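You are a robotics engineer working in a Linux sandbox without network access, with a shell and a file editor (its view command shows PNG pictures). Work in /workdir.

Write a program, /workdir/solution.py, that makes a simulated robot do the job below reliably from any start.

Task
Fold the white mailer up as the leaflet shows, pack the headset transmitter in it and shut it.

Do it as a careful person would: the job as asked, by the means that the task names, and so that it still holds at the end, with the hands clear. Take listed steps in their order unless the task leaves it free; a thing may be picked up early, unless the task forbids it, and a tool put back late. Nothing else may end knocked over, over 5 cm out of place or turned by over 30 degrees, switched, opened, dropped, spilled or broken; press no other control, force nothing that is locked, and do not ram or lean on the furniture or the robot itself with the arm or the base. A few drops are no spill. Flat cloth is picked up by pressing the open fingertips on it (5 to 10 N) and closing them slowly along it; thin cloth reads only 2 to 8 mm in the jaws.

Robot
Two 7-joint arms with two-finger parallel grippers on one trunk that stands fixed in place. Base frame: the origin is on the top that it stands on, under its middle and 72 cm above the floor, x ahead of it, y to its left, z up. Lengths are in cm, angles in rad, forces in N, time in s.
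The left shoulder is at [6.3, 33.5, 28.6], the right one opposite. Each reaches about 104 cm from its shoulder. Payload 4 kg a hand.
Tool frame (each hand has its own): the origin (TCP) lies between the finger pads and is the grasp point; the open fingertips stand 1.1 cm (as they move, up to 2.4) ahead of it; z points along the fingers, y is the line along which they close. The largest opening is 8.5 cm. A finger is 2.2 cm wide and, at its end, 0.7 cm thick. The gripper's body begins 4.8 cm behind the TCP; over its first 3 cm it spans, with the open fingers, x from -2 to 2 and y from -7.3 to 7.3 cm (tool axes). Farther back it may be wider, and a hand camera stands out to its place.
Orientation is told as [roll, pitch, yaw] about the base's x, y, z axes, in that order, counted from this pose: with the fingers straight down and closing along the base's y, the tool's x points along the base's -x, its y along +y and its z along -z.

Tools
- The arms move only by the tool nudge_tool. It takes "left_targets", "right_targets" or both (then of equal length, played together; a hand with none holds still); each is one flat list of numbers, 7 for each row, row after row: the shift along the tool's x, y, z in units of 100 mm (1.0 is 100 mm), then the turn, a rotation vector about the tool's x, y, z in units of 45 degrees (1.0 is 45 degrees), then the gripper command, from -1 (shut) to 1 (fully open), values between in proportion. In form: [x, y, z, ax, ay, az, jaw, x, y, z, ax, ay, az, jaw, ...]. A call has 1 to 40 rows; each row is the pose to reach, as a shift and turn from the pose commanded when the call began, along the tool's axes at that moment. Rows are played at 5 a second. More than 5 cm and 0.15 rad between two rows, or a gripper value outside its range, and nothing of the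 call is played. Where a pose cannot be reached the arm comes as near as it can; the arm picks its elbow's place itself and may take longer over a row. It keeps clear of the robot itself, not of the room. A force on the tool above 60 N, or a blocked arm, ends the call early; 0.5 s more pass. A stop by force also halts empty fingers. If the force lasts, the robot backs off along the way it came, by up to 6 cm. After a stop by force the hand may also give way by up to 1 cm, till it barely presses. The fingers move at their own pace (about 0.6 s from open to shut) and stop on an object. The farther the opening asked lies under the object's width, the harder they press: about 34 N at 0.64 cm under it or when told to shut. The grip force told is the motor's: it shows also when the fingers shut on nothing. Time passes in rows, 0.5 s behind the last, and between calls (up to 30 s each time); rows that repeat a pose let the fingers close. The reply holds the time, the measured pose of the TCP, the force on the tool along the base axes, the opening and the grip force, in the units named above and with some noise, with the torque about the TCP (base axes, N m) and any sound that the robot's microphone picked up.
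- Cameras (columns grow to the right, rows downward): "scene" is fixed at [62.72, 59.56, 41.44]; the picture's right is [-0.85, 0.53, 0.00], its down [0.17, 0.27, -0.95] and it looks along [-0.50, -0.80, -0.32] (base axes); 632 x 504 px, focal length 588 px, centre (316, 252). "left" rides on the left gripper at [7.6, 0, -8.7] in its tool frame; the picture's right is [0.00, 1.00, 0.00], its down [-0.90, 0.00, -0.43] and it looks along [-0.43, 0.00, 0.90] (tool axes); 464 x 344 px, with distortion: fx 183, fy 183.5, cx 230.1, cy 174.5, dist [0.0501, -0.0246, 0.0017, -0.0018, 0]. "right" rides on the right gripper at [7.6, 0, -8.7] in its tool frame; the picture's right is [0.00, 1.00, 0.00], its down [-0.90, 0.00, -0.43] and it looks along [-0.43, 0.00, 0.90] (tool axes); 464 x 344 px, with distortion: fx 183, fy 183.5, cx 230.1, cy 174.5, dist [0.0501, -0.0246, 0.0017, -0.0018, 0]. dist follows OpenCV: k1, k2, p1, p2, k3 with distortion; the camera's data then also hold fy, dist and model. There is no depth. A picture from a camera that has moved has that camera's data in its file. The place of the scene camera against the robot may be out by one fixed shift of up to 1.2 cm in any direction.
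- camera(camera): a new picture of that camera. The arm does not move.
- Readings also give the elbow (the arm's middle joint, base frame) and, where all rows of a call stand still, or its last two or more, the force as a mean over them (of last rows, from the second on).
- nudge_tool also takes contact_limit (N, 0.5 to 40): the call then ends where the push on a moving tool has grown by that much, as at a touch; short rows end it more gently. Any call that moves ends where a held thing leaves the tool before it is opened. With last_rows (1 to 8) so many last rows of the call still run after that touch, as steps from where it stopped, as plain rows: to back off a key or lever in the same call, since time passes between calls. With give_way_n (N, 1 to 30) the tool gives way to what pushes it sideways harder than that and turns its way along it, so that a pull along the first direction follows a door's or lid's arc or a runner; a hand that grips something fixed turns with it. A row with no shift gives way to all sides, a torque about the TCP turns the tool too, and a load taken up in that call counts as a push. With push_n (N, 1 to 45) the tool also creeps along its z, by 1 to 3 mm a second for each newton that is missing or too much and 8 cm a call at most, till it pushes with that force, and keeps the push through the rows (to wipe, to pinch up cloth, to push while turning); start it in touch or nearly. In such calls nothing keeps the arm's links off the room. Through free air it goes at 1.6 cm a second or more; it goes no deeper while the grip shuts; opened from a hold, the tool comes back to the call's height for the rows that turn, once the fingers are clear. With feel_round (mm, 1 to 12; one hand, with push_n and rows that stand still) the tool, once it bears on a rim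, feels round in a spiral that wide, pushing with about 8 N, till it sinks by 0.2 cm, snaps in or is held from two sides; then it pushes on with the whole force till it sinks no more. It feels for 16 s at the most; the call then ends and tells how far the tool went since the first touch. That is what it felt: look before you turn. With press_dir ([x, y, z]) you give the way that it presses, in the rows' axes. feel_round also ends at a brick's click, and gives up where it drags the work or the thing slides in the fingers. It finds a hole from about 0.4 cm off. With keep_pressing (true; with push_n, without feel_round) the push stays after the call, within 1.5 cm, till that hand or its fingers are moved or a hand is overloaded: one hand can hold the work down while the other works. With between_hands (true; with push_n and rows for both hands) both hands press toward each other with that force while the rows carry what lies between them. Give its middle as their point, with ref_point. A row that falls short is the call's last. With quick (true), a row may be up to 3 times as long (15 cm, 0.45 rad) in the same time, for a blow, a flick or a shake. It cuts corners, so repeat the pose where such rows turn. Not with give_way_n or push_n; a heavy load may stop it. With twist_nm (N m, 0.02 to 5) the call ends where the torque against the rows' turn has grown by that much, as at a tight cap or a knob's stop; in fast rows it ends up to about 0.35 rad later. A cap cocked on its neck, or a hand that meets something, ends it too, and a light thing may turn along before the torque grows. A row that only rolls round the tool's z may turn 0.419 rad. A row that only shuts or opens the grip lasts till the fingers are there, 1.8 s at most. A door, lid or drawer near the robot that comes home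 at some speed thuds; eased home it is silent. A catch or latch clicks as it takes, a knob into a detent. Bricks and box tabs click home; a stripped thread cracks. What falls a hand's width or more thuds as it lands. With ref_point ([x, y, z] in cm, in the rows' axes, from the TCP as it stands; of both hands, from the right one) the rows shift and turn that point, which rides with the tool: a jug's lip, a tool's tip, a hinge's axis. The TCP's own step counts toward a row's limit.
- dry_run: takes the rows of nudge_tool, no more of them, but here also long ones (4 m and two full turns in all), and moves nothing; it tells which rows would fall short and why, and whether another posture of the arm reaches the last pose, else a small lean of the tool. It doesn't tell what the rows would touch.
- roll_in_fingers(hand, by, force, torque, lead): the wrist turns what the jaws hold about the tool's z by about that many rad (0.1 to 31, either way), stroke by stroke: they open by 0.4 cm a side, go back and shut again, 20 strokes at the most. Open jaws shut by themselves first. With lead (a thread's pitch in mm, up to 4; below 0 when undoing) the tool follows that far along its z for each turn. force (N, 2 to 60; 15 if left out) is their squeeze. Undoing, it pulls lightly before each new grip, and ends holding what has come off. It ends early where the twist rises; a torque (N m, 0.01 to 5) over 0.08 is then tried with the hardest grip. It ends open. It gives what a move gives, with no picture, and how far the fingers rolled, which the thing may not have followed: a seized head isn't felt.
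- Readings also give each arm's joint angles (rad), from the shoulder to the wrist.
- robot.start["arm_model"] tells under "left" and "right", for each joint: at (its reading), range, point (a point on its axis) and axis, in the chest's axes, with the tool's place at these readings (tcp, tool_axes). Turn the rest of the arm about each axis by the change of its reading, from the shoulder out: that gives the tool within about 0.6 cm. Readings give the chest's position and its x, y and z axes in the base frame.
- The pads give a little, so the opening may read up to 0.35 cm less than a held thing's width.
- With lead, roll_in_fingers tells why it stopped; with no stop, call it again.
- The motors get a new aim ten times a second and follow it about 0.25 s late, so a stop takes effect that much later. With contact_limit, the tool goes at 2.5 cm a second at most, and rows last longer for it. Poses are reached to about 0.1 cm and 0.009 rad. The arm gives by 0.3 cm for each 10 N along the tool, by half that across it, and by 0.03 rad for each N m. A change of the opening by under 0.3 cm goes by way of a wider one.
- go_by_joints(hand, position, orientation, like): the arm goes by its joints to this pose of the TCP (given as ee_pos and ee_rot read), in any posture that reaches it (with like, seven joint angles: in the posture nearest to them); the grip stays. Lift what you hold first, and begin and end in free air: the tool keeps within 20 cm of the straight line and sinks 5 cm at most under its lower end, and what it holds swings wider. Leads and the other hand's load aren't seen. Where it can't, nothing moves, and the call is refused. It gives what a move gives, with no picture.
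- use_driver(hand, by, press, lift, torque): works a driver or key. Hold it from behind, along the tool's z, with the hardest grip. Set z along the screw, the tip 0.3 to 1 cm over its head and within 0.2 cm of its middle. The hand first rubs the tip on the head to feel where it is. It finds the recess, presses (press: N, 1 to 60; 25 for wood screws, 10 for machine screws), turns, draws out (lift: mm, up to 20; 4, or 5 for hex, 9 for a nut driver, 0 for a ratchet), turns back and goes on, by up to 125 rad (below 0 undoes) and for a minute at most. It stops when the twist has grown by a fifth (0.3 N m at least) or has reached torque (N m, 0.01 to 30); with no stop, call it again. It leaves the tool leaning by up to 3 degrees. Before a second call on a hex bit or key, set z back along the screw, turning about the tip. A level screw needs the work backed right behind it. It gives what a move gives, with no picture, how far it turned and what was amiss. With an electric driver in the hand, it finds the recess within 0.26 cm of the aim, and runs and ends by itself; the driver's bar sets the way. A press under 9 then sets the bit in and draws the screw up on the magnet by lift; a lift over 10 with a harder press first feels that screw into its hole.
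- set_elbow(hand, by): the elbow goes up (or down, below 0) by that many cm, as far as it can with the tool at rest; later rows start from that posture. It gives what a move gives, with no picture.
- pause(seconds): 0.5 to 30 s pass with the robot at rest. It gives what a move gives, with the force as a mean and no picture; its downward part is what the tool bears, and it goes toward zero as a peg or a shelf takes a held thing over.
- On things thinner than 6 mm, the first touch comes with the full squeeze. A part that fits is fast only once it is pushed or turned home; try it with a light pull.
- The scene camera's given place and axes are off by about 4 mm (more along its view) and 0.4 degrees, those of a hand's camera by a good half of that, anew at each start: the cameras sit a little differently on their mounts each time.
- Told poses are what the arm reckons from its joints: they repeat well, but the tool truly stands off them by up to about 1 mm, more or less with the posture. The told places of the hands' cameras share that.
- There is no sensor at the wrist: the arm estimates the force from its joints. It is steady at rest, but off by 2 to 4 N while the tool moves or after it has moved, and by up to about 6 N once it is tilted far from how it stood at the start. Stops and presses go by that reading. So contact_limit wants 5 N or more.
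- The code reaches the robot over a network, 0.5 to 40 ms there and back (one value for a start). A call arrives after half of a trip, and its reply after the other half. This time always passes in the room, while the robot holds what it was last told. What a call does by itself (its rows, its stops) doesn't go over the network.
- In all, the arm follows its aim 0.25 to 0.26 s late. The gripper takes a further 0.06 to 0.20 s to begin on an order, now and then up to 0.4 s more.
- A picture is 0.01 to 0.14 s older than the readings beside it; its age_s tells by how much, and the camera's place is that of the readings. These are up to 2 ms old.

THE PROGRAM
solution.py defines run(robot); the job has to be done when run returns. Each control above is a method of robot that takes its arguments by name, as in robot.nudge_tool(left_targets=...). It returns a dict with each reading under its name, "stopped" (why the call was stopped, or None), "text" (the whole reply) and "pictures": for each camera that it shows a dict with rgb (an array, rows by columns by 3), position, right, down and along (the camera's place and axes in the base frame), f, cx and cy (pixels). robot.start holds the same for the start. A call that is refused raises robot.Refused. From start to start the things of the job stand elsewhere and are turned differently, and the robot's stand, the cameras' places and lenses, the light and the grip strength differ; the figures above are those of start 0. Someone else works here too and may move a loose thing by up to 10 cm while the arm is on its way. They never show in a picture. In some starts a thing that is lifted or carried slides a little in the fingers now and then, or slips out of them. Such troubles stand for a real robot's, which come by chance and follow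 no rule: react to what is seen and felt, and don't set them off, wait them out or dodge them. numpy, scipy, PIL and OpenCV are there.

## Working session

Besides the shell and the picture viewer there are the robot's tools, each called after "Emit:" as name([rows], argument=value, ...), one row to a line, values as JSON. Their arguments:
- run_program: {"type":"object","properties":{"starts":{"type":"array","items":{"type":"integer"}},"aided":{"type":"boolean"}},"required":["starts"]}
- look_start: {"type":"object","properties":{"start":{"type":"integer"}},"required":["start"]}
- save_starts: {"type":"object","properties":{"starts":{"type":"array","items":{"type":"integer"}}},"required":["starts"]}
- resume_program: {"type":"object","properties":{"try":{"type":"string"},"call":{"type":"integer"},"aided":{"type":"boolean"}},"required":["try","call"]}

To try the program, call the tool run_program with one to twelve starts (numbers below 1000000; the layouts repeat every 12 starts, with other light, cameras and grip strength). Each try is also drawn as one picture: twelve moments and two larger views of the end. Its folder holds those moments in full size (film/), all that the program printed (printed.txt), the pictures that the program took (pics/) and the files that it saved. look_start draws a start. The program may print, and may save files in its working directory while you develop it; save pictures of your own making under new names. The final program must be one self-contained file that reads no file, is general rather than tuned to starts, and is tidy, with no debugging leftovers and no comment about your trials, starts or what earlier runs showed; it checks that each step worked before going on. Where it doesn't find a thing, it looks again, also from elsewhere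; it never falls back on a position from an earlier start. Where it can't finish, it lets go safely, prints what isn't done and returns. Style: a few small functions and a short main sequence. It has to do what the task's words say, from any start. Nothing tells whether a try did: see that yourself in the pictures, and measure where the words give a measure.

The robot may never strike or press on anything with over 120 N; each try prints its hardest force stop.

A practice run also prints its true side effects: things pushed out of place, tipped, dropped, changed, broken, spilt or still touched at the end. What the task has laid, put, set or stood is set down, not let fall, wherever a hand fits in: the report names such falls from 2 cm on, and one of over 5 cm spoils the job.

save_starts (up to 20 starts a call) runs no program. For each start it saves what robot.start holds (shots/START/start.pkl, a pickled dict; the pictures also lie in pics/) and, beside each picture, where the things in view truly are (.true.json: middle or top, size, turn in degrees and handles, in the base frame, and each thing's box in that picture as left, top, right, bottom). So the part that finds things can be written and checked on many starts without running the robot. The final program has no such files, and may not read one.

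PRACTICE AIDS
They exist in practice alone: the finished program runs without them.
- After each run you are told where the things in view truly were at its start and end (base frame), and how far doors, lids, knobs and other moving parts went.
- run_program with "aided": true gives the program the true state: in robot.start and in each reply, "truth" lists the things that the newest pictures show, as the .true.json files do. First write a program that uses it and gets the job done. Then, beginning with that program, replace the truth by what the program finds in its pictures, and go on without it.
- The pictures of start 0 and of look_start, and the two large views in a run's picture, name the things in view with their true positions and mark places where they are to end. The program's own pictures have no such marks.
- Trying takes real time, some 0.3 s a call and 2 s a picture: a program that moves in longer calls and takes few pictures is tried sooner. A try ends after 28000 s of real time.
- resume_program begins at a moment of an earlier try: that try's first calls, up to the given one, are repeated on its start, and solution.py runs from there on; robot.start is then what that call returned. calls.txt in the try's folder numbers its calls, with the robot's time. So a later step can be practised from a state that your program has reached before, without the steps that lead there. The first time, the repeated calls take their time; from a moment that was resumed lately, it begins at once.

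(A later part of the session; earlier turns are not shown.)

Emit:
run_program(starts=[1,7,11,4], aided=true)

```text
start 1: the program ran to its end; ended at 359 s after 206 calls; force stops 0; side effects: none; picture: runs/029_start1/film.png
truly, at the start (base frame, cm): white mailer middle [17.0, 0.8, 0.2], turned 96.0 degrees; headset transmitter middle [17.5, -33.5, 1.2], turned -142.0 degrees; white mailer inside top [16.6, 0.7, 0.3], turned 96.0 degrees; white mailer front wall middle [24.7, 1.7, 0.2], turned to 0.0 degrees (shut 90.0, open 0.0); white mailer left front ear middle [25.7, -8.6, 0.2], turned to -0.0 degrees (shut 90.0, open 0.0); white mailer right front ear middle [23.4, 11.8, 0.2], turned to -0.0 degrees (shut 90.0, open 0.0); white mailer left outer wall middle [18.2, -10.0, 0.2], turned to -0.0 degrees (shut 90.0, open 0.0); white mailer left wall top middle [18.5, -12.9, 0.2], turned to 0.0 degrees (shut 90.0, open 0.0); white mailer left inner wall middle [18.8, -15.7, 0.2], turned to 0.0 degrees (shut 90.0, open 0.0); white mailer right outer wall middle [15.7, 11.6, 0.2], turned to -0.0 degrees (shut 90.0, open 0.0); white mailer right wall top middle [15.4, 14.5, 0.2], turned to 0.0 degrees (shut 90.0, open 0.0); white mailer back wall middle [9.2, -0.1, 0.2], turned to -0.0 degrees (shut 90.0, open 0.0); white mailer left back ear middle [10.5, -10.3, 0.2], turned to 0.0 degrees (shut 90.0, open 0.0); white mailer right inner wall middle [15.1, 17.3, 0.2], turned to 0.0 degrees (shut 90.0, open 0.0); white mailer right back ear middle [8.2, 10.1, 0.2], turned to 0.0 degrees (shut 90.0, open 0.0); white mailer lid middle [1.6, -0.9, 0.2], turned to -0.0 degrees (shut 90.0, open 0.0)
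truly, at the end (base frame, cm): white mailer middle [24.2, 5.0, 0.2], turned 90.0 degrees; headset transmitter middle [17.5, -33.5, 1.2], turned -142.0 degrees; white mailer inside top [23.8, 5.0, 0.3], turned 90.0 degrees; white mailer tuck flap middle [18.8, 5.0, 17.6], turned to 0.0 degrees (shut 90.0, open 0.0); white mailer right wall top middle [24.2, 13.1, 5.2], turned to 92.8 degrees (shut 90.0, open 0.0); white mailer right front ear middle [27.1, 13.1, 2.6], turned to 89.4 degrees (shut 90.0, open 0.0); white mailer right lid wing middle [18.9, 14.1, 10.5], turned to 0.9 degrees (shut 90.0, open 0.0); white mailer right outer wall middle [24.2, 13.4, 2.7], turned to 89.4 degrees (shut 90.0, open 0.0); white mailer right inner wall middle [24.2, 12.7, 2.7], turned to 86.4 degrees (shut 90.0, open 0.0); cap electrode middle [16.8, 41.8, 1.8], turned 90.0 degrees; cap electrode middle [16.8, 46.2, 1.8], turned 90.0 degrees; white mailer lid middle [18.8, 5.0, 10.4], turned to -0.0 degrees (shut 90.0, open 0.0); white mailer front wall middle [29.4, 5.0, 2.7], turned to 89.9 degrees (shut 90.0, open 0.0); white mailer left lid wing middle [18.8, -4.0, 10.5], turned to -0.1 degrees (shut 90.0, open 0.0); cap electrode middle [12.0, 41.8, 1.8], turned 90.0 degrees; cap electrode middle [12.0, 46.2, 1.8], turned 90.0 degrees
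truly, parts that move: white mailer front wall turns from 90 (shut) to 0 (open) degrees: 0 at the start, 0 to 152.3 on the way, 89.9 at the end; white mailer left front ear turns from 90 (shut) to 0 (open) degrees: -0 at the start, -50.8 to 163.8 on the way, 89.4 at the end; white mailer right front ear turns from 90 (shut) to 0 (open) degrees: -0 at the start, -50.8 to 165.1 on the way, 89.4 at the end; white mailer left outer wall turns from 90 (shut) to 0 (open) degrees: -0 at the start, -0 to 90.6 on the way, 89.4 at the end; white mailer left wall top turns from 90 (shut) to 0 (open) degrees: 0 at the start, 0 to 99.2 on the way, 89.3 at the end; white mailer left inner wall turns from 90 (shut) to 0 (open) degrees: 0 at the start, 0 to 110.4 on the way, 89.9 at the end; white mailer right outer wall turns from 90 (shut) to 0 (open) degrees: -0 at the start, -0.7 to 90.7 on the way, 89.4 at the end; white mailer right wall top turns from 90 (shut) to 0 (open) degrees: 0 at the start, -0.7 to 99 on the way, 92.8 at the end
Could not fold the left wing: the mailer was not found
Could not fold the left wing: the mailer was not found
Could not fold the left wing: the mailer was not found
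GAVE UP

start 7: the program ran to its end; ended at 479 s after 280 calls; force stops 0; side effects: none; picture: runs/029_start7/film.png
truly, at the start (base frame, cm): white mailer middle [16.4, -8.0, 0.2], turned 83.0 degrees; headset transmitter middle [-0.4, -22.9, 1.2], turned 37.0 degrees; white mailer inside top [16.0, -7.9, 0.3], turned 83.0 degrees; white mailer right front ear middle [25.3, 1.3, 0.2], turned to -0.0 degrees (shut 90.0, open 0.0); white mailer front wall middle [24.2, -8.9, 0.2], turned to 0.0 degrees (shut 90.0, open 0.0); white mailer left inner wall middle [14.5, -24.5, 0.2], turned to 0.0 degrees (shut 90.0, open 0.0); white mailer right outer wall middle [17.7, 2.9, 0.2], turned to -0.0 degrees (shut 90.0, open 0.0); white mailer left wall top middle [14.8, -21.7, 0.2], turned to 0.0 degrees (shut 90.0, open 0.0); white mailer left front ear middle [22.9, -19.1, 0.2], turned to -0.0 degrees (shut 90.0, open 0.0); white mailer right wall top middle [18.0, 5.7, 0.2], turned to 0.0 degrees (shut 90.0, open 0.0); white mailer left outer wall middle [15.2, -18.8, 0.2], turned to -0.0 degrees (shut 90.0, open 0.0); white mailer right inner wall middle [18.4, 8.5, 0.2], turned to 0.0 degrees (shut 90.0, open 0.0); white mailer left back ear middle [7.6, -17.3, 0.2], turned to 0.0 degrees (shut 90.0, open 0.0); white mailer right back ear middle [10.0, 3.1, 0.2], turned to 0.0 degrees (shut 90.0, open 0.0); white mailer back wall middle [8.7, -7.1, 0.2], turned to -0.0 degrees (shut 90.0, open 0.0); white mailer left lid wing middle [0.0, -15.1, 0.2], turned to 0.0 degrees (shut 90.0, open 0.0)
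truly, at the end (base frame, cm): white mailer middle [23.1, 5.4, 0.2], turned 90.0 degrees; headset transmitter middle [-0.4, -22.9, 1.2], turned 37.0 degrees; white mailer inside top [22.7, 5.4, 0.3], turned 90.0 degrees; white mailer left lid wing middle [16.6, -2.5, 10.7], turned to 70.5 degrees (shut 90.0, open 0.0); white mailer tuck flap middle [14.1, 5.3, 16.2], turned to 60.3 degrees (shut 90.0, open 0.0); white mailer left wall top middle [23.1, -2.7, 5.3], turned to 90.3 degrees (shut 90.0, open 0.0); white mailer left outer wall middle [23.1, -3.0, 2.7], turned to 89.4 degrees (shut 90.0, open 0.0); white mailer lid middle [15.1, 5.4, 9.8], turned to -20.4 degrees (shut 90.0, open 0.0); white mailer left front ear middle [26.1, -2.6, 2.6], turned to 89.4 degrees (shut 90.0, open 0.0); white mailer left inner wall middle [23.1, -2.3, 2.8], turned to 88.9 degrees (shut 90.0, open 0.0); white mailer front wall middle [28.4, 5.4, 2.7], turned to 89.8 degrees (shut 90.0, open 0.0); white mailer right wall top middle [23.1, 13.4, 5.2], turned to 92.9 degrees (shut 90.0, open 0.0); white mailer right front ear middle [26.1, 13.4, 2.6], turned to 89.4 degrees (shut 90.0, open 0.0); white mailer right lid wing middle [16.7, 12.6, 10.7], turned to 88.6 degrees (shut 90.0, open 0.0); white mailer back wall middle [17.6, 5.4, 2.7], turned to 84.3 degrees (shut 90.0, open 0.0); white mailer right outer wall middle [23.1, 13.7, 2.7], turned to 89.4 degrees (shut 90.0, open 0.0)
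truly, parts that move: white mailer right front ear turns from 90 (shut) to 0 (open) degrees: -0 at the start, -50.9 to 167.5 on the way, 89.4 at the end; white mailer front wall turns from 90 (shut) to 0 (open) degrees: 0 at the start, 0 to 152.4 on the way, 89.8 at the end; white mailer left inner wall turns from 90 (shut) to 0 (open) degrees: 0 at the start, 0 to 110.7 on the way, 88.9 at the end; white mailer right outer wall turns from 90 (shut) to 0 (open) degrees: -0 at the start, -0.1 to 90.7 on the way, 89.4 at the end; white mailer left wall top turns from 90 (shut) to 0 (open) degrees: 0 at the start, 0 to 99.3 on the way, 90.3 at the end; white mailer left front ear turns from 90 (shut) to 0 (open) degrees: -0 at the start, -50.9 to 162.8 on the way, 89.4 at the end; white mailer right wall top turns from 90 (shut) to 0 (open) degrees: 0 at the start, -0.7 to 99 on the way, 92.9 at the end; white mailer left outer wall turns from 90 (shut) to 0 (open) degrees: -0 at the start, -0 to 90.6 on the way, 89.4 at the end
Could not fold the right wing: the mailer was not found
Could not pack the transmitter: the transmitter was not found
Could not pack the transmitter: the transmitter was not found
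Could not pack the transmitter: the fingers did not close on the card
GAVE UP

start 11: the program ran to its end; ended at 354 s after 195 calls; force stops 0; side effects: none; picture: runs/029_start11/film.png
truly, at the start (base frame, cm): white mailer middle [18.1, -4.2, 0.2], turned 117.0 degrees; headset transmitter middle [16.3, -29.8, 1.2], turned 178.0 degrees; white mailer inside top [17.7, -4.4, 0.3], turned 117.0 degrees; white mailer left front ear middle [29.6, -9.8, 0.2], turned to -0.0 degrees (shut 90.0, open 0.0); white mailer front wall middle [25.0, -0.6, 0.2], turned to 0.0 degrees (shut 90.0, open 0.0); white mailer left outer wall middle [23.1, -13.9, 0.2], turned to -0.0 degrees (shut 90.0, open 0.0); white mailer left wall top middle [24.4, -16.4, 0.2], turned to 0.0 degrees (shut 90.0, open 0.0); white mailer left inner wall middle [25.7, -19.0, 0.2], turned to 0.0 degrees (shut 90.0, open 0.0); white mailer right front ear middle [20.2, 8.5, 0.2], turned to -0.0 degrees (shut 90.0, open 0.0); white mailer left back ear middle [15.9, -16.8, 0.2], turned to 0.0 degrees (shut 90.0, open 0.0); white mailer back wall middle [11.1, -7.7, 0.2], turned to -0.0 degrees (shut 90.0, open 0.0); white mailer right outer wall middle [13.1, 5.5, 0.2], turned to -0.0 degrees (shut 90.0, open 0.0); white mailer left lid wing middle [8.4, -19.3, 0.2], turned to 0.0 degrees (shut 90.0, open 0.0); white mailer right wall top middle [11.8, 8.1, 0.2], turned to 0.0 degrees (shut 90.0, open 0.0); white mailer right inner wall middle [10.5, 10.6, 0.2], turned to 0.0 degrees (shut 90.0, open 0.0); white mailer right back ear middle [6.6, 1.5, 0.2], turned to 0.0 degrees (shut 90.0, open 0.0)
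truly, at the end (base frame, cm): white mailer middle [28.4, 11.6, 0.2], turned 90.0 degrees; headset transmitter middle [16.3, -29.8, 1.2], turned 178.0 degrees; white mailer inside top [28.0, 11.6, 0.3], turned 90.0 degrees; white mailer right lid wing middle [22.9, 20.6, 10.4], turned to -0.3 degrees (shut 90.0, open 0.0); white mailer tuck flap middle [22.8, 11.6, 17.6], turned to -0.0 degrees (shut 90.0, open 0.0); white mailer right wall top middle [28.4, 19.6, 5.2], turned to 93.5 degrees (shut 90.0, open 0.0); white mailer right outer wall middle [28.4, 19.9, 2.7], turned to 89.5 degrees (shut 90.0, open 0.0); white mailer lid middle [22.9, 11.6, 10.3], turned to 0.1 degrees (shut 90.0, open 0.0); white mailer right front ear middle [31.4, 19.6, 2.6], turned to 89.4 degrees (shut 90.0, open 0.0); white mailer right inner wall middle [28.4, 19.2, 2.7], turned to 85.7 degrees (shut 90.0, open 0.0); white mailer front wall middle [33.7, 11.6, 2.7], turned to 89.9 degrees (shut 90.0, open 0.0); cap electrode middle [16.8, 41.8, 1.8], turned 90.0 degrees; white mailer back wall middle [23.1, 11.6, 2.7], turned to 88.5 degrees (shut 90.0, open 0.0); cap electrode middle [16.8, 46.2, 1.8], turned 90.0 degrees; white mailer left lid wing middle [22.9, 2.5, 10.4], turned to 0.2 degrees (shut 90.0, open 0.0); white mailer left wall top middle [28.4, 3.5, 5.2], turned to 91.4 degrees (shut 90.0, open 0.0)
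truly, parts that move: white mailer left front ear turns from 90 (shut) to 0 (open) degrees: -0 at the start, -50.7 to 162.4 on the way, 89.4 at the end; white mailer front wall turns from 90 (shut) to 0 (open) degrees: 0 at the start, 0 to 152.3 on the way, 89.9 at the end; white mailer left outer wall turns from 90 (shut) to 0 (open) degrees: -0 at the start, -0 to 90.6 on the way, 89.4 at the end; white mailer left wall top turns from 90 (shut) to 0 (open) degrees: 0 at the start, 0 to 98.8 on the way, 91.4 at the end; white mailer left inner wall turns from 90 (shut) to 0 (open) degrees: 0 at the start, 0 to 109.3 on the way, 87.8 at the end; white mailer right front ear turns from 90 (shut) to 0 (open) degrees: -0 at the start, -50.7 to 164.6 on the way, 89.4 at the end; white mailer left back ear turns from 90 (shut) to 0 (open) degrees: 0 at the start, -41.3 to 163.3 on the way, 89.4 at the end; white mailer back wall turns from 90 (shut) to 0 (open) degrees: -0 at the start, -0 to 151.8 on the way, 88.5 at the end
Could not fold the left wing: the right hand cannot reach
The right hand could not back off: the right hand cannot reach
Could not fold the left wing: the right hand cannot reach
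The right hand could not back off: stopped in row 3 (right hand): the arm was blocked (hand on the other arm); the commanded pose is now the measured one
Could not fold the left wing: the right hand cannot reach
The right hand could not back off: the right hand cannot reach
GAVE UP

start 4: the program ran to its end; ended at 372 s after 217 calls; force stops 0; side effects: none; picture: runs/029_start4/film.png
truly, at the start (base frame, cm): white mailer middle [19.5, -6.4, 0.2], turned 114.0 degrees; headset transmitter middle [21.3, -31.1, 1.2], turned 177.0 degrees; white mailer inside top [19.1, -6.5, 0.3], turned 114.0 degrees; white mailer left inner wall middle [26.3, -21.5, 0.2], turned to 0.0 degrees (shut 90.0, open 0.0); white mailer left wall top middle [25.1, -18.9, 0.2], turned to 0.0 degrees (shut 90.0, open 0.0); white mailer left back ear middle [16.7, -18.9, 0.2], turned to 0.0 degrees (shut 90.0, open 0.0); white mailer left outer wall middle [23.9, -16.3, 0.2], turned to -0.0 degrees (shut 90.0, open 0.0); white mailer left front ear middle [30.7, -12.6, 0.2], turned to -0.0 degrees (shut 90.0, open 0.0); white mailer left lid wing middle [9.0, -21.0, 0.2], turned to 0.0 degrees (shut 90.0, open 0.0); white mailer front wall middle [26.5, -3.2, 0.2], turned to 0.0 degrees (shut 90.0, open 0.0)
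truly, at the end (base frame, cm): white mailer middle [24.2, 5.1, 0.2], turned 90.0 degrees; headset transmitter middle [21.3, -31.1, 1.2], turned 177.0 degrees; white mailer inside top [23.8, 5.1, 0.3], turned 90.0 degrees; white mailer tuck flap middle [18.8, 5.1, 17.6], turned to 0.0 degrees (shut 90.0, open 0.0); white mailer right wall top middle [24.2, 13.1, 5.2], turned to 93.0 degrees (shut 90.0, open 0.0); white mailer right lid wing middle [18.9, 14.1, 10.5], turned to 0.9 degrees (shut 90.0, open 0.0); white mailer right outer wall middle [24.2, 13.4, 2.7], turned to 89.5 degrees (shut 90.0, open 0.0); white mailer right inner wall middle [24.2, 12.7, 2.7], turned to 86.2 degrees (shut 90.0, open 0.0); cap electrode middle [16.8, 41.8, 1.8], turned 90.0 degrees; cap electrode middle [16.8, 46.2, 1.8], turned 90.0 degrees; white mailer lid middle [18.8, 5.1, 10.4], turned to -0.3 degrees (shut 90.0, open 0.0); white mailer front wall middle [29.4, 5.1, 2.7], turned to 89.9 degrees (shut 90.0, open 0.0); white mailer left lid wing middle [18.8, -3.9, 10.5], turned to 0.9 degrees (shut 90.0, open 0.0); cap electrode middle [12.0, 41.8, 1.8], turned 90.0 degrees; cap electrode middle [12.0, 46.2, 1.8], turned 90.0 degrees; white mailer back wall middle [18.9, 5.1, 2.7], turned to 89.8 degrees (shut 90.0, open 0.0)
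truly, parts that move: white mailer left inner wall turns from 90 (shut) to 0 (open) degrees: 0 at the start, 0 to 109.2 on the way, 87.4 at the end; white mailer left wall top turns from 90 (shut) to 0 (open) degrees: 0 at the start, 0 to 99.3 on the way, 91.8 at the end; white mailer left back ear turns from 90 (shut) to 0 (open) degrees: 0 at the start, -47.5 to 160.6 on the way, 89.4 at the end; white mailer left outer wall turns from 90 (shut) to 0 (open) degrees: -0 at the start, -0 to 90.6 on the way, 89.4 at the end; white mailer left front ear turns from 90 (shut) to 0 (open) degrees: -0 at the start, -50.4 to 163.1 on the way, 89.4 at the end; white mailer left lid wing turns from 90 (shut) to 0 (open) degrees: 0 at the start, 0 to 2.4 on the way, 0.9 at the end; white mailer front wall turns from 90 (shut) to 0 (open) degrees: 0 at the start, 0 to 152.2 on the way, 89.9 at the end; white mailer right front ear turns from 90 (shut) to 0 (open) degrees: -0 at the start, -50.4 to 165 on the way, 89.4 at the end
Could not fold the left wing: the mailer was not found
Could not fold the left wing: the mailer was not found
Could not fold the left wing: the mailer was not found
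GAVE UP
```

```bash
cd /workdir; grep -h "=== mark" runs/029_start7/log.txt | cut -c1-100; for s in 1 11; do echo "--- $s"; sed -n '/mark 7/,$p' runs/029_start$s/log.txt | cut -c1-170 | head -14; done; echo "--- 7"; sed -n '/mark 7/,$p' runs/029_start7/log.txt | cut -c1-170 | head -90
```

```text
=== mark 0 find the table call 0 t 0.0 shift [0. 0. 0.] 16:21:06
=== mark 1 lay out the blank call 4 t 8.1 shift [0. 0. 0.] 16:21:19
=== mark 2 crease the back wall call 35 t 56.8 shift [-0.07  0.13 -0.  ] 16:23:03
=== mark 3 raise the front wall call 52 t 90.6 shift [-0.07  0.13 -0.  ] 16:24:24
=== mark 4 raise the back wall call 63 t 117.6 shift [-0.07  0.13 -0.  ] 16:25:32
=== mark 5 fold the right side call 76 t 152.2 shift [-0.07  0.13 -0.  ] 16:27:12
=== mark 6 fold the left side call 124 t 244.5 shift [-0.07  0.13 -0.  ] 16:31:30
=== mark 7 fold the left wing call 160 t 313.3 shift [-0.07  0.13 -0.  ] 16:34:48
=== mark 8 fold the right wing call 182 t 351.2 shift [-0.07  0.13 -0.  ] 16:36:27
=== mark 9 crease the tuck flap call 212 t 394.4 shift [-0.07  0.13 -0.  ] 16:38:06
=== mark 10 pack the transmitter call 231 t 425.2 shift [-0.07  0.13 -0.  ] 16:39:26
--- 1
=== mark 7 fold the left wing call 154 t 308.3 shift [-0.02 -0.05 -0.  ] 16:34:01
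[156] see BOX 29.25 11.13 1.0 q=0.75 err -0.11 0.03 -0.1 | 
[158] pinch:189 r lag[-0.02  0.03  0.06] F3 g0.97 q4=1.74 | LIW=90 LOW=90 LWT=91 M=[29.4,11.2,0.2]/91/0
[159] place_box:534 r lag[-0.01  0.   -0.02] F2 g0.97 q4=2.02 | LFE=90 M=[24.1,5.0,0.2]/90/0
[160] let_go:197 r lag[ 0.   -0.01  0.11] F1 g3.55 q4=2.02 | LFE=89 LOW=89 LWT=89 M=[24.2,5.0,0.2]/90/0
[163] see BOX 13.23 5.80 -6.2 q=0.19 err -10.95 0.78 -6.2 | 
[165] see BOX 26.86 22.53 0.0 q=0.26 err 2.68 17.51 0.0 | 
[167] see BOX 26.90 22.26 0.5 q=0.32 err 2.72 17.24 0.5 | 
[169] see BOX 26.82 22.02 1.4 q=0.31 err 2.65 17.00 1.4 | 
PRINT Could not fold the left wing: the mailer was not found
[178] see BOX 13.01 5.68 -4.6 q=0.18 err -11.17 0.66 -4.6 | 
[180] see BOX 26.85 22.37 -0.1 q=0.25 err 2.67 17.35 -0.1 | 
[182] see BOX 26.90 22.22 -0.1 q=0.27 err 2.72 17.20 -0.1 | 
[184] see BOX 18.56 1.30 -43.4 q=0.14 err -5.61 -3.73 -43.4 | 
--- 11
=== mark 7 fold the left wing call 165 t 323.9 shift [-0.22 -0.14  0.  ] 16:34:28
[167] see BOX 17.34 12.01 -4.5 q=0.18 err -11.08 0.43 -4.5 | 
[169] see BOX 27.32 28.83 0.3 q=0.41 err -1.10 17.25 0.3 | 
[171] see BOX 26.36 27.61 -0.1 q=0.38 err -2.07 16.01 -0.1 | 
   ! right hand out of reach, approached as far as the arm can: row 2 (row 2: the arm would meet the other arm; short by 0.4 cm and 0.0 rad)
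PRINT Could not fold the left wing: the right hand cannot reach
[173] let_go:197 l lag[ 0.32 -0.03  1.14] F14 g3.48 q4=1.70 | 
[176] travel:169 l lag[0.34 0.09 0.6 ] F16 g3.48 q4=1.71 | 
[177] let_go:197 r lag[-0.46  0.04  0.25] F19 g8.48 q4=0.65 | 
   ! right hand out of reach, approached as far as the arm can: row 1 (row 1: the arm would meet the other arm; short by 3.0 cm and 0.0 rad)
PRINT The right hand could not back off: the right hand cannot reach
[179] travel:169 r lag[0.1  0.22 1.01] F14 g8.48 q4=0.76 | 
[180] see BOX 26.32 27.68 0.1 q=0.37 err -2.11 16.09 0.1 | 
   ! right hand out of reach, approached as far as the arm can: row 1 (row 1: the arm would meet the other arm; short by 0.6 cm and 0.0 rad)
--- 7
=== mark 7 fold the left wing call 160 t 313.3 shift [-0.07  0.13 -0.  ] 16:34:48
[162] see BOX 24.68 11.21 -0.7 q=0.74 err -0.24 -0.00 -0.0 | 
[164] pinch:189 r lag[ 0.09 -0.03 -0.08] F2 g0.97 q4=1.84 | LFE=90 LIW=89 LOW=90 M=[25.0,11.3,0.2]/89/0 ROW=89
[165] place_box:534 r lag[ 0.1  -0.03 -0.06] F2 g0.97 q4=2.04 | M=[23.4,5.1,0.2]/90/0
[166] let_go:197 r lag[ 0.07 -0.03 -0.1 ] F2 g3.51 q4=2.04 | LFE=89 LOW=89 LWT=90
[169] see BOX 23.13 5.05 -0.1 q=0.73 err -0.25 -0.03 -0.1 | 
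[172] pinch:189 r lag[-0.02  0.05 -0.05] F3 g0.29 q4=2.26 | M=[23.2,5.1,0.2]/90/0
[175] fold_wing:558 l lag[ 0.06 -0.06 -0.03] F4 g0.00 q4=2.23 | M=[23.4,5.0,0.2]/90/1 RLW=154 lid=1
[176] pause | M=[23.3,5.0,0.2]/90/1
[177] fold_wing:561 l lag[ 0.03 -0.02  0.02] F7 g0.00 q4=2.14 | M=[23.3,5.1,0.2]/90/1 RLW=89
[178] let_go:197 r lag[0.02 0.04 0.21] F2 g3.48 q4=2.26 | M=[23.3,5.0,0.2]/90/0 lid=0
   done | 
=== mark 8 fold the right wing call 182 t 351.2 shift [-0.07  0.13 -0.  ] 16:36:27
[184] see BOX 11.61 4.15 2.3 q=0.17 err -11.65 -0.89 2.3 | 
[186] see BOX 22.43 22.53 -0.1 q=0.37 err -0.83 17.49 -0.1 | 
[188] see BOX 21.32 22.29 -0.0 q=0.39 err -1.94 17.25 0.0 | 
[190] see BOX 21.32 22.11 -0.0 q=0.37 err -1.94 17.07 0.0 | 
PRINT Could not fold the right wing: the mailer was not found
[199] see BOX 23.01 5.01 -0.1 q=0.75 err -0.25 -0.03 -0.1 | 
[201] pinch:188 l lag[ 0.   -0.03  0.1 ] F5 g4.01 q4=2.48 | 
[202] pinch:189 l lag[ 0.09 -0.06  0.09] F3 g0.29 q4=2.48 | M=[23.2,5.1,0.2]/90/0
[203] fold_wing:556 l lag[ 0.14 -0.1   0.38] F9 g0.29 q4=2.48 | M=[23.2,5.0,0.2]/90/0
[205] fold_wing:558 r lag[ 0.13  0.02 -0.03] F2 g0.00 q4=2.09 | LLW=153 M=[23.3,5.0,0.2]/90/0 lid=1
[206] pause | M=[23.2,5.0,0.2]/90/0
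[207] fold_wing:561 r lag[ 0.15 -0.02  0.04] F4 g0.00 q4=2.09 | LLW=88 lid=0
[208] let_go:197 l lag[ 0.12 -0.1   0.38] F4 g3.48 q4=2.48 | 
   done | 
=== mark 9 crease the tuck flap call 212 t 394.4 shift [-0.07  0.13 -0.  ] 16:38:06
[214] see BOX 22.99 -0.47 -0.7 q=0.41 err -0.23 -5.47 -0.7 | 
[216] see BOX 22.92 4.94 0.0 q=0.72 err -0.30 -0.06 0.0 | 
[218] see BOX 22.96 4.99 -0.1 q=0.74 err -0.26 -0.01 -0.1 | 
[219] hold_rim:570 r lag[-0.14 -0.04  0.03] F1 g6.04 q4=2.45 | LLW=70 M=[23.1,5.3,0.2]/90/0 lid=2
[220] hold_rim:571 r lag[-0.04  0.08  0.6 ] F16 g6.16 q4=2.47 | LFE=90 LOW=90 M=[23.1,5.4,0.2]/91/0
[222] pinch:189 l lag[-0.12  0.08  0.04] F2 g0.32 q4=2.32 | M=[23.1,5.4,0.2]/90/0 TF=1 lid=0
[223] crease_tuck:585 l lag[-0.29  0.11  0.43] F9 g0.32 q4=2.06 | BW=84 TF=108 lid=-41
[224] pause | lid=-42
[225] crease_tuck:588 l lag[-0.16  0.09  0.2 ] F8 g0.32 q4=2.16 | TF=62 lid=-20
[226] let_go:197 l lag[-0.15  0.07  0.08] F5 g3.48 q4=2.16 | TF=60
   ! stop stopped in row 2 (right hand): the held thing left the tool; the commanded pose is now the measured one
[230] crease_tuck:591 r lag[-0.08 -0.14  0.06] F2 g6.04 q4=2.39 | LFE=89 LOW=89
   done | 
=== mark 10 pack the transmitter call 231 t 425.2 shift [-0.07  0.13 -0.  ] 16:39:26
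[233] see BOX 22.86 5.33 0.2 q=0.72 err -0.26 -0.05 0.2 | 
[234] see TRANSMITTER 25.03 9.60 92.0 q=0.19 err 25.43 32.50 55.0 | 
[236] see TRANSMITTER 23.87 -7.34 -0.6 q=0.18 err 24.27 15.56 -37.6 | 
[238] see TRANSMITTER -0.73 -23.19 37.3 q=0.39 err -0.33 -0.29 0.3 | 
[240] see TRANSMITTER -0.47 -23.19 36.3 q=0.33 err -0.07 -0.29 -0.7 | 
[242] see TRANSMITTER 22.33 9.96 0.8 q=0.35 err 22.73 32.86 -36.2 | 
PRINT Could not pack the transmitter: the transmitter was not found
[251] see BOX 22.86 5.33 0.1 q=0.77 err -0.26 -0.05 0.1 | 
[252] see TRANSMITTER 25.07 9.57 92.0 q=0.22 err 25.47 32.47 55.0 | 
[254] see TRANSMITTER 23.91 -7.27 -0.4 q=0.18 err 24.31 15.63 -37.4 | 
[256] see TRANSMITTER -0.62 -23.15 37.1 q=0.38 err -0.22 -0.25 0.1 | 
[258] see TRANSMITTER -0.55 -23.19 36.7 q=0.34 err -0.15 -0.29 -0.3 | 
[260] see TRANSMITTER 22.29 9.96 0.8 q=0.36 err 22.69 32.86 -36.2 | 
PRINT Could not pack the transmitter: the transmitter was not found
[269] see BOX 22.75 -0.71 -2.4 q=0.47 err -0.37 -6.09 -2.4 | 
[271] see BOX 22.75 -0.81 -2.6 q=0.43 err -0.38 -6.19 -2.6 | 
PRINT Could not pack the transmitter: the fingers did not close on the card
PRINT GAVE UP
```

```bash
cd /workdir && ls runs/029_start7/pics | tail -40 | tr '\n' ' '; echo; tail -5 runs/029_start7/calls.txt | cut -c1-150; cat dev/cam.py | head -30; cat dev/mont.py; ls runs/029_start7/pics/*.json | tail -1 | xargs cat | cut -c1-600
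```

```text
232_right.json 232_right.png 247_scene.json 247_scene.png 249_right.json 249_right.png 251_right.json 251_right.png 253_right.json 253_right.png 267_scene.json 267_scene.png 269_right.json 269_right.png 270_right.json 270_right.png 272_right.json 272_right.png 274_right.json 274_right.png 276_right.json 276_right.png 278_right.json 278_right.png 287_right.json 287_right.png 288_right.json 288_right.png 291_right.json 291_right.png 293_right.json 293_right.png 295_right.json 295_right.png 297_right.json 297_right.png 306_right.json 306_right.png 308_right.json 308_right.png 
276 473.5 s nudge_tool
277 474.8 s nudge_tool
278 476.3 s nudge_tool
279 477.2 s nudge_tool
280 478.9 s nudge_tool
import numpy as np, cv2, json
def load(path):
    c=json.load(open(path[:-4]+'.json')); c['rgb']=cv2.imread(path)[:,:,::-1].copy(); return c
def project(c,P):
    d=np.asarray(P,float)-np.array(c['position'])
    z=d@np.array(c['along']); x=d@np.array(c['right'])/z; y=d@np.array(c['down'])/z
    if c.get('dist') is not None:
        k1,k2,p1,p2,k3=c['dist']; r=x*x+y*y; r=np.minimum(r,4); g=1+k1*r+k2*r*r+k3*r**3
        x,y=x*g+2*p1*x*y+p2*(r+2*x*x), y*g+p1*(r+2*y*y)+2*p2*x*y
    return np.stack([c['cx']+c['f']*x, c['cy']+c.get('fy',c['f'])*y],-1)
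def ortho(c,o,eu,ev,ur,vr,res):
    u=np.arange(ur[0],ur[1],res); v=np.arange(vr[0],vr[1],res)
    P=np.array(o)+u[None,:,None]*np.array(eu)+v[:,None,None]*np.array(ev)
    m=project(c,P).astype(np.float32)
    return cv2.remap(c['rgb'],m[...,0],m[...,1],cv2.INTER_CUBIC)
import sys
from PIL import Image, ImageDraw
def mont(files, out, cols=2, scale=1.0, crop=None):
    ims=[Image.open(f).convert('RGB') for f in files]
    if crop: ims=[i.crop(crop) for i in ims]
    ims=[i.resize((int(i.width*scale),int(i.height*scale)),Image.LANCZOS) for i in ims]
    w=max(i.width for i in ims);h=max(i.height for i in ims)
    W=Image.new('RGB',(w*min(cols,len(ims)),h*((len(ims)+cols-1)//cols)))
    for k,i in enumerate(ims):
        ImageDraw.Draw(i).text((3,3),files[k].split('/')[-1][:-4],fill=(255,255,0))
        W.paste(i,((k%cols)*w,(k//cols)*h))
    W.save(out)
if __name__=='__main__':
    import argparse
    a=argparse.ArgumentParser();a.add_argument('f',nargs='+');a.add_argument('-c',type=int,default=2);a.add_argument('-s',type=float,default=1);a.add_argument('-o',default='/tmp/a.png');a.add_argument('-r')
    a=a.parse_args();mont(a.f,a.o,a.c,a.s,tuple(map(int,a.r.split(','))) if a.r else None)
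{"position": [31.21, -0.92, 26.79], "right": [-0.0349, -0.9993, 0.0023], "down": [-0.9024, 0.0325, 0.4298], "along": [-0.4296, 0.013, -0.9029], "f": 183.0, "cx": 230.1, "cy": 174.5, "fy": 183.5, "dist": [0.0501, -0.0246, 0.0017, -0.0018, 0], "model": "radial", "age_s": 0.101}
```

```bash
cd /workdir && P=runs/029_start7/pics; python3 dev/mont.py $P/269_right.png $P/270_right.png $P/272_right.png $P/274_right.png $P/276_right.png $P/278_right.png $P/306_right.png $P/267_scene.png -c 3 -s 1; ls $P | grep right.png | tr '\n' ' '; grep -c camera runs/029_start7/calls.txt
```

```text
000_right.png 001_right.png 009_right.png 011_right.png 019_right.png 026_right.png 034_right.png 036_right.png 037_right.png 041_right.png 042_right.png 045_right.png 062_right.png 063_right.png 066_right.png 080_right.png 099_right.png 153_right.png 193_right.png 200_right.png 217_right.png 219_right.png 221_right.png 223_right.png 232_right.png 249_right.png 251_right.png 253_right.png 269_right.png 270_right.png 272_right.png 274_right.png 276_right.png 278_right.png 287_right.png 288_right.png 291_right.png 293_right.png 295_right.png 297_right.png 306_right.png 308_right.png 51
```

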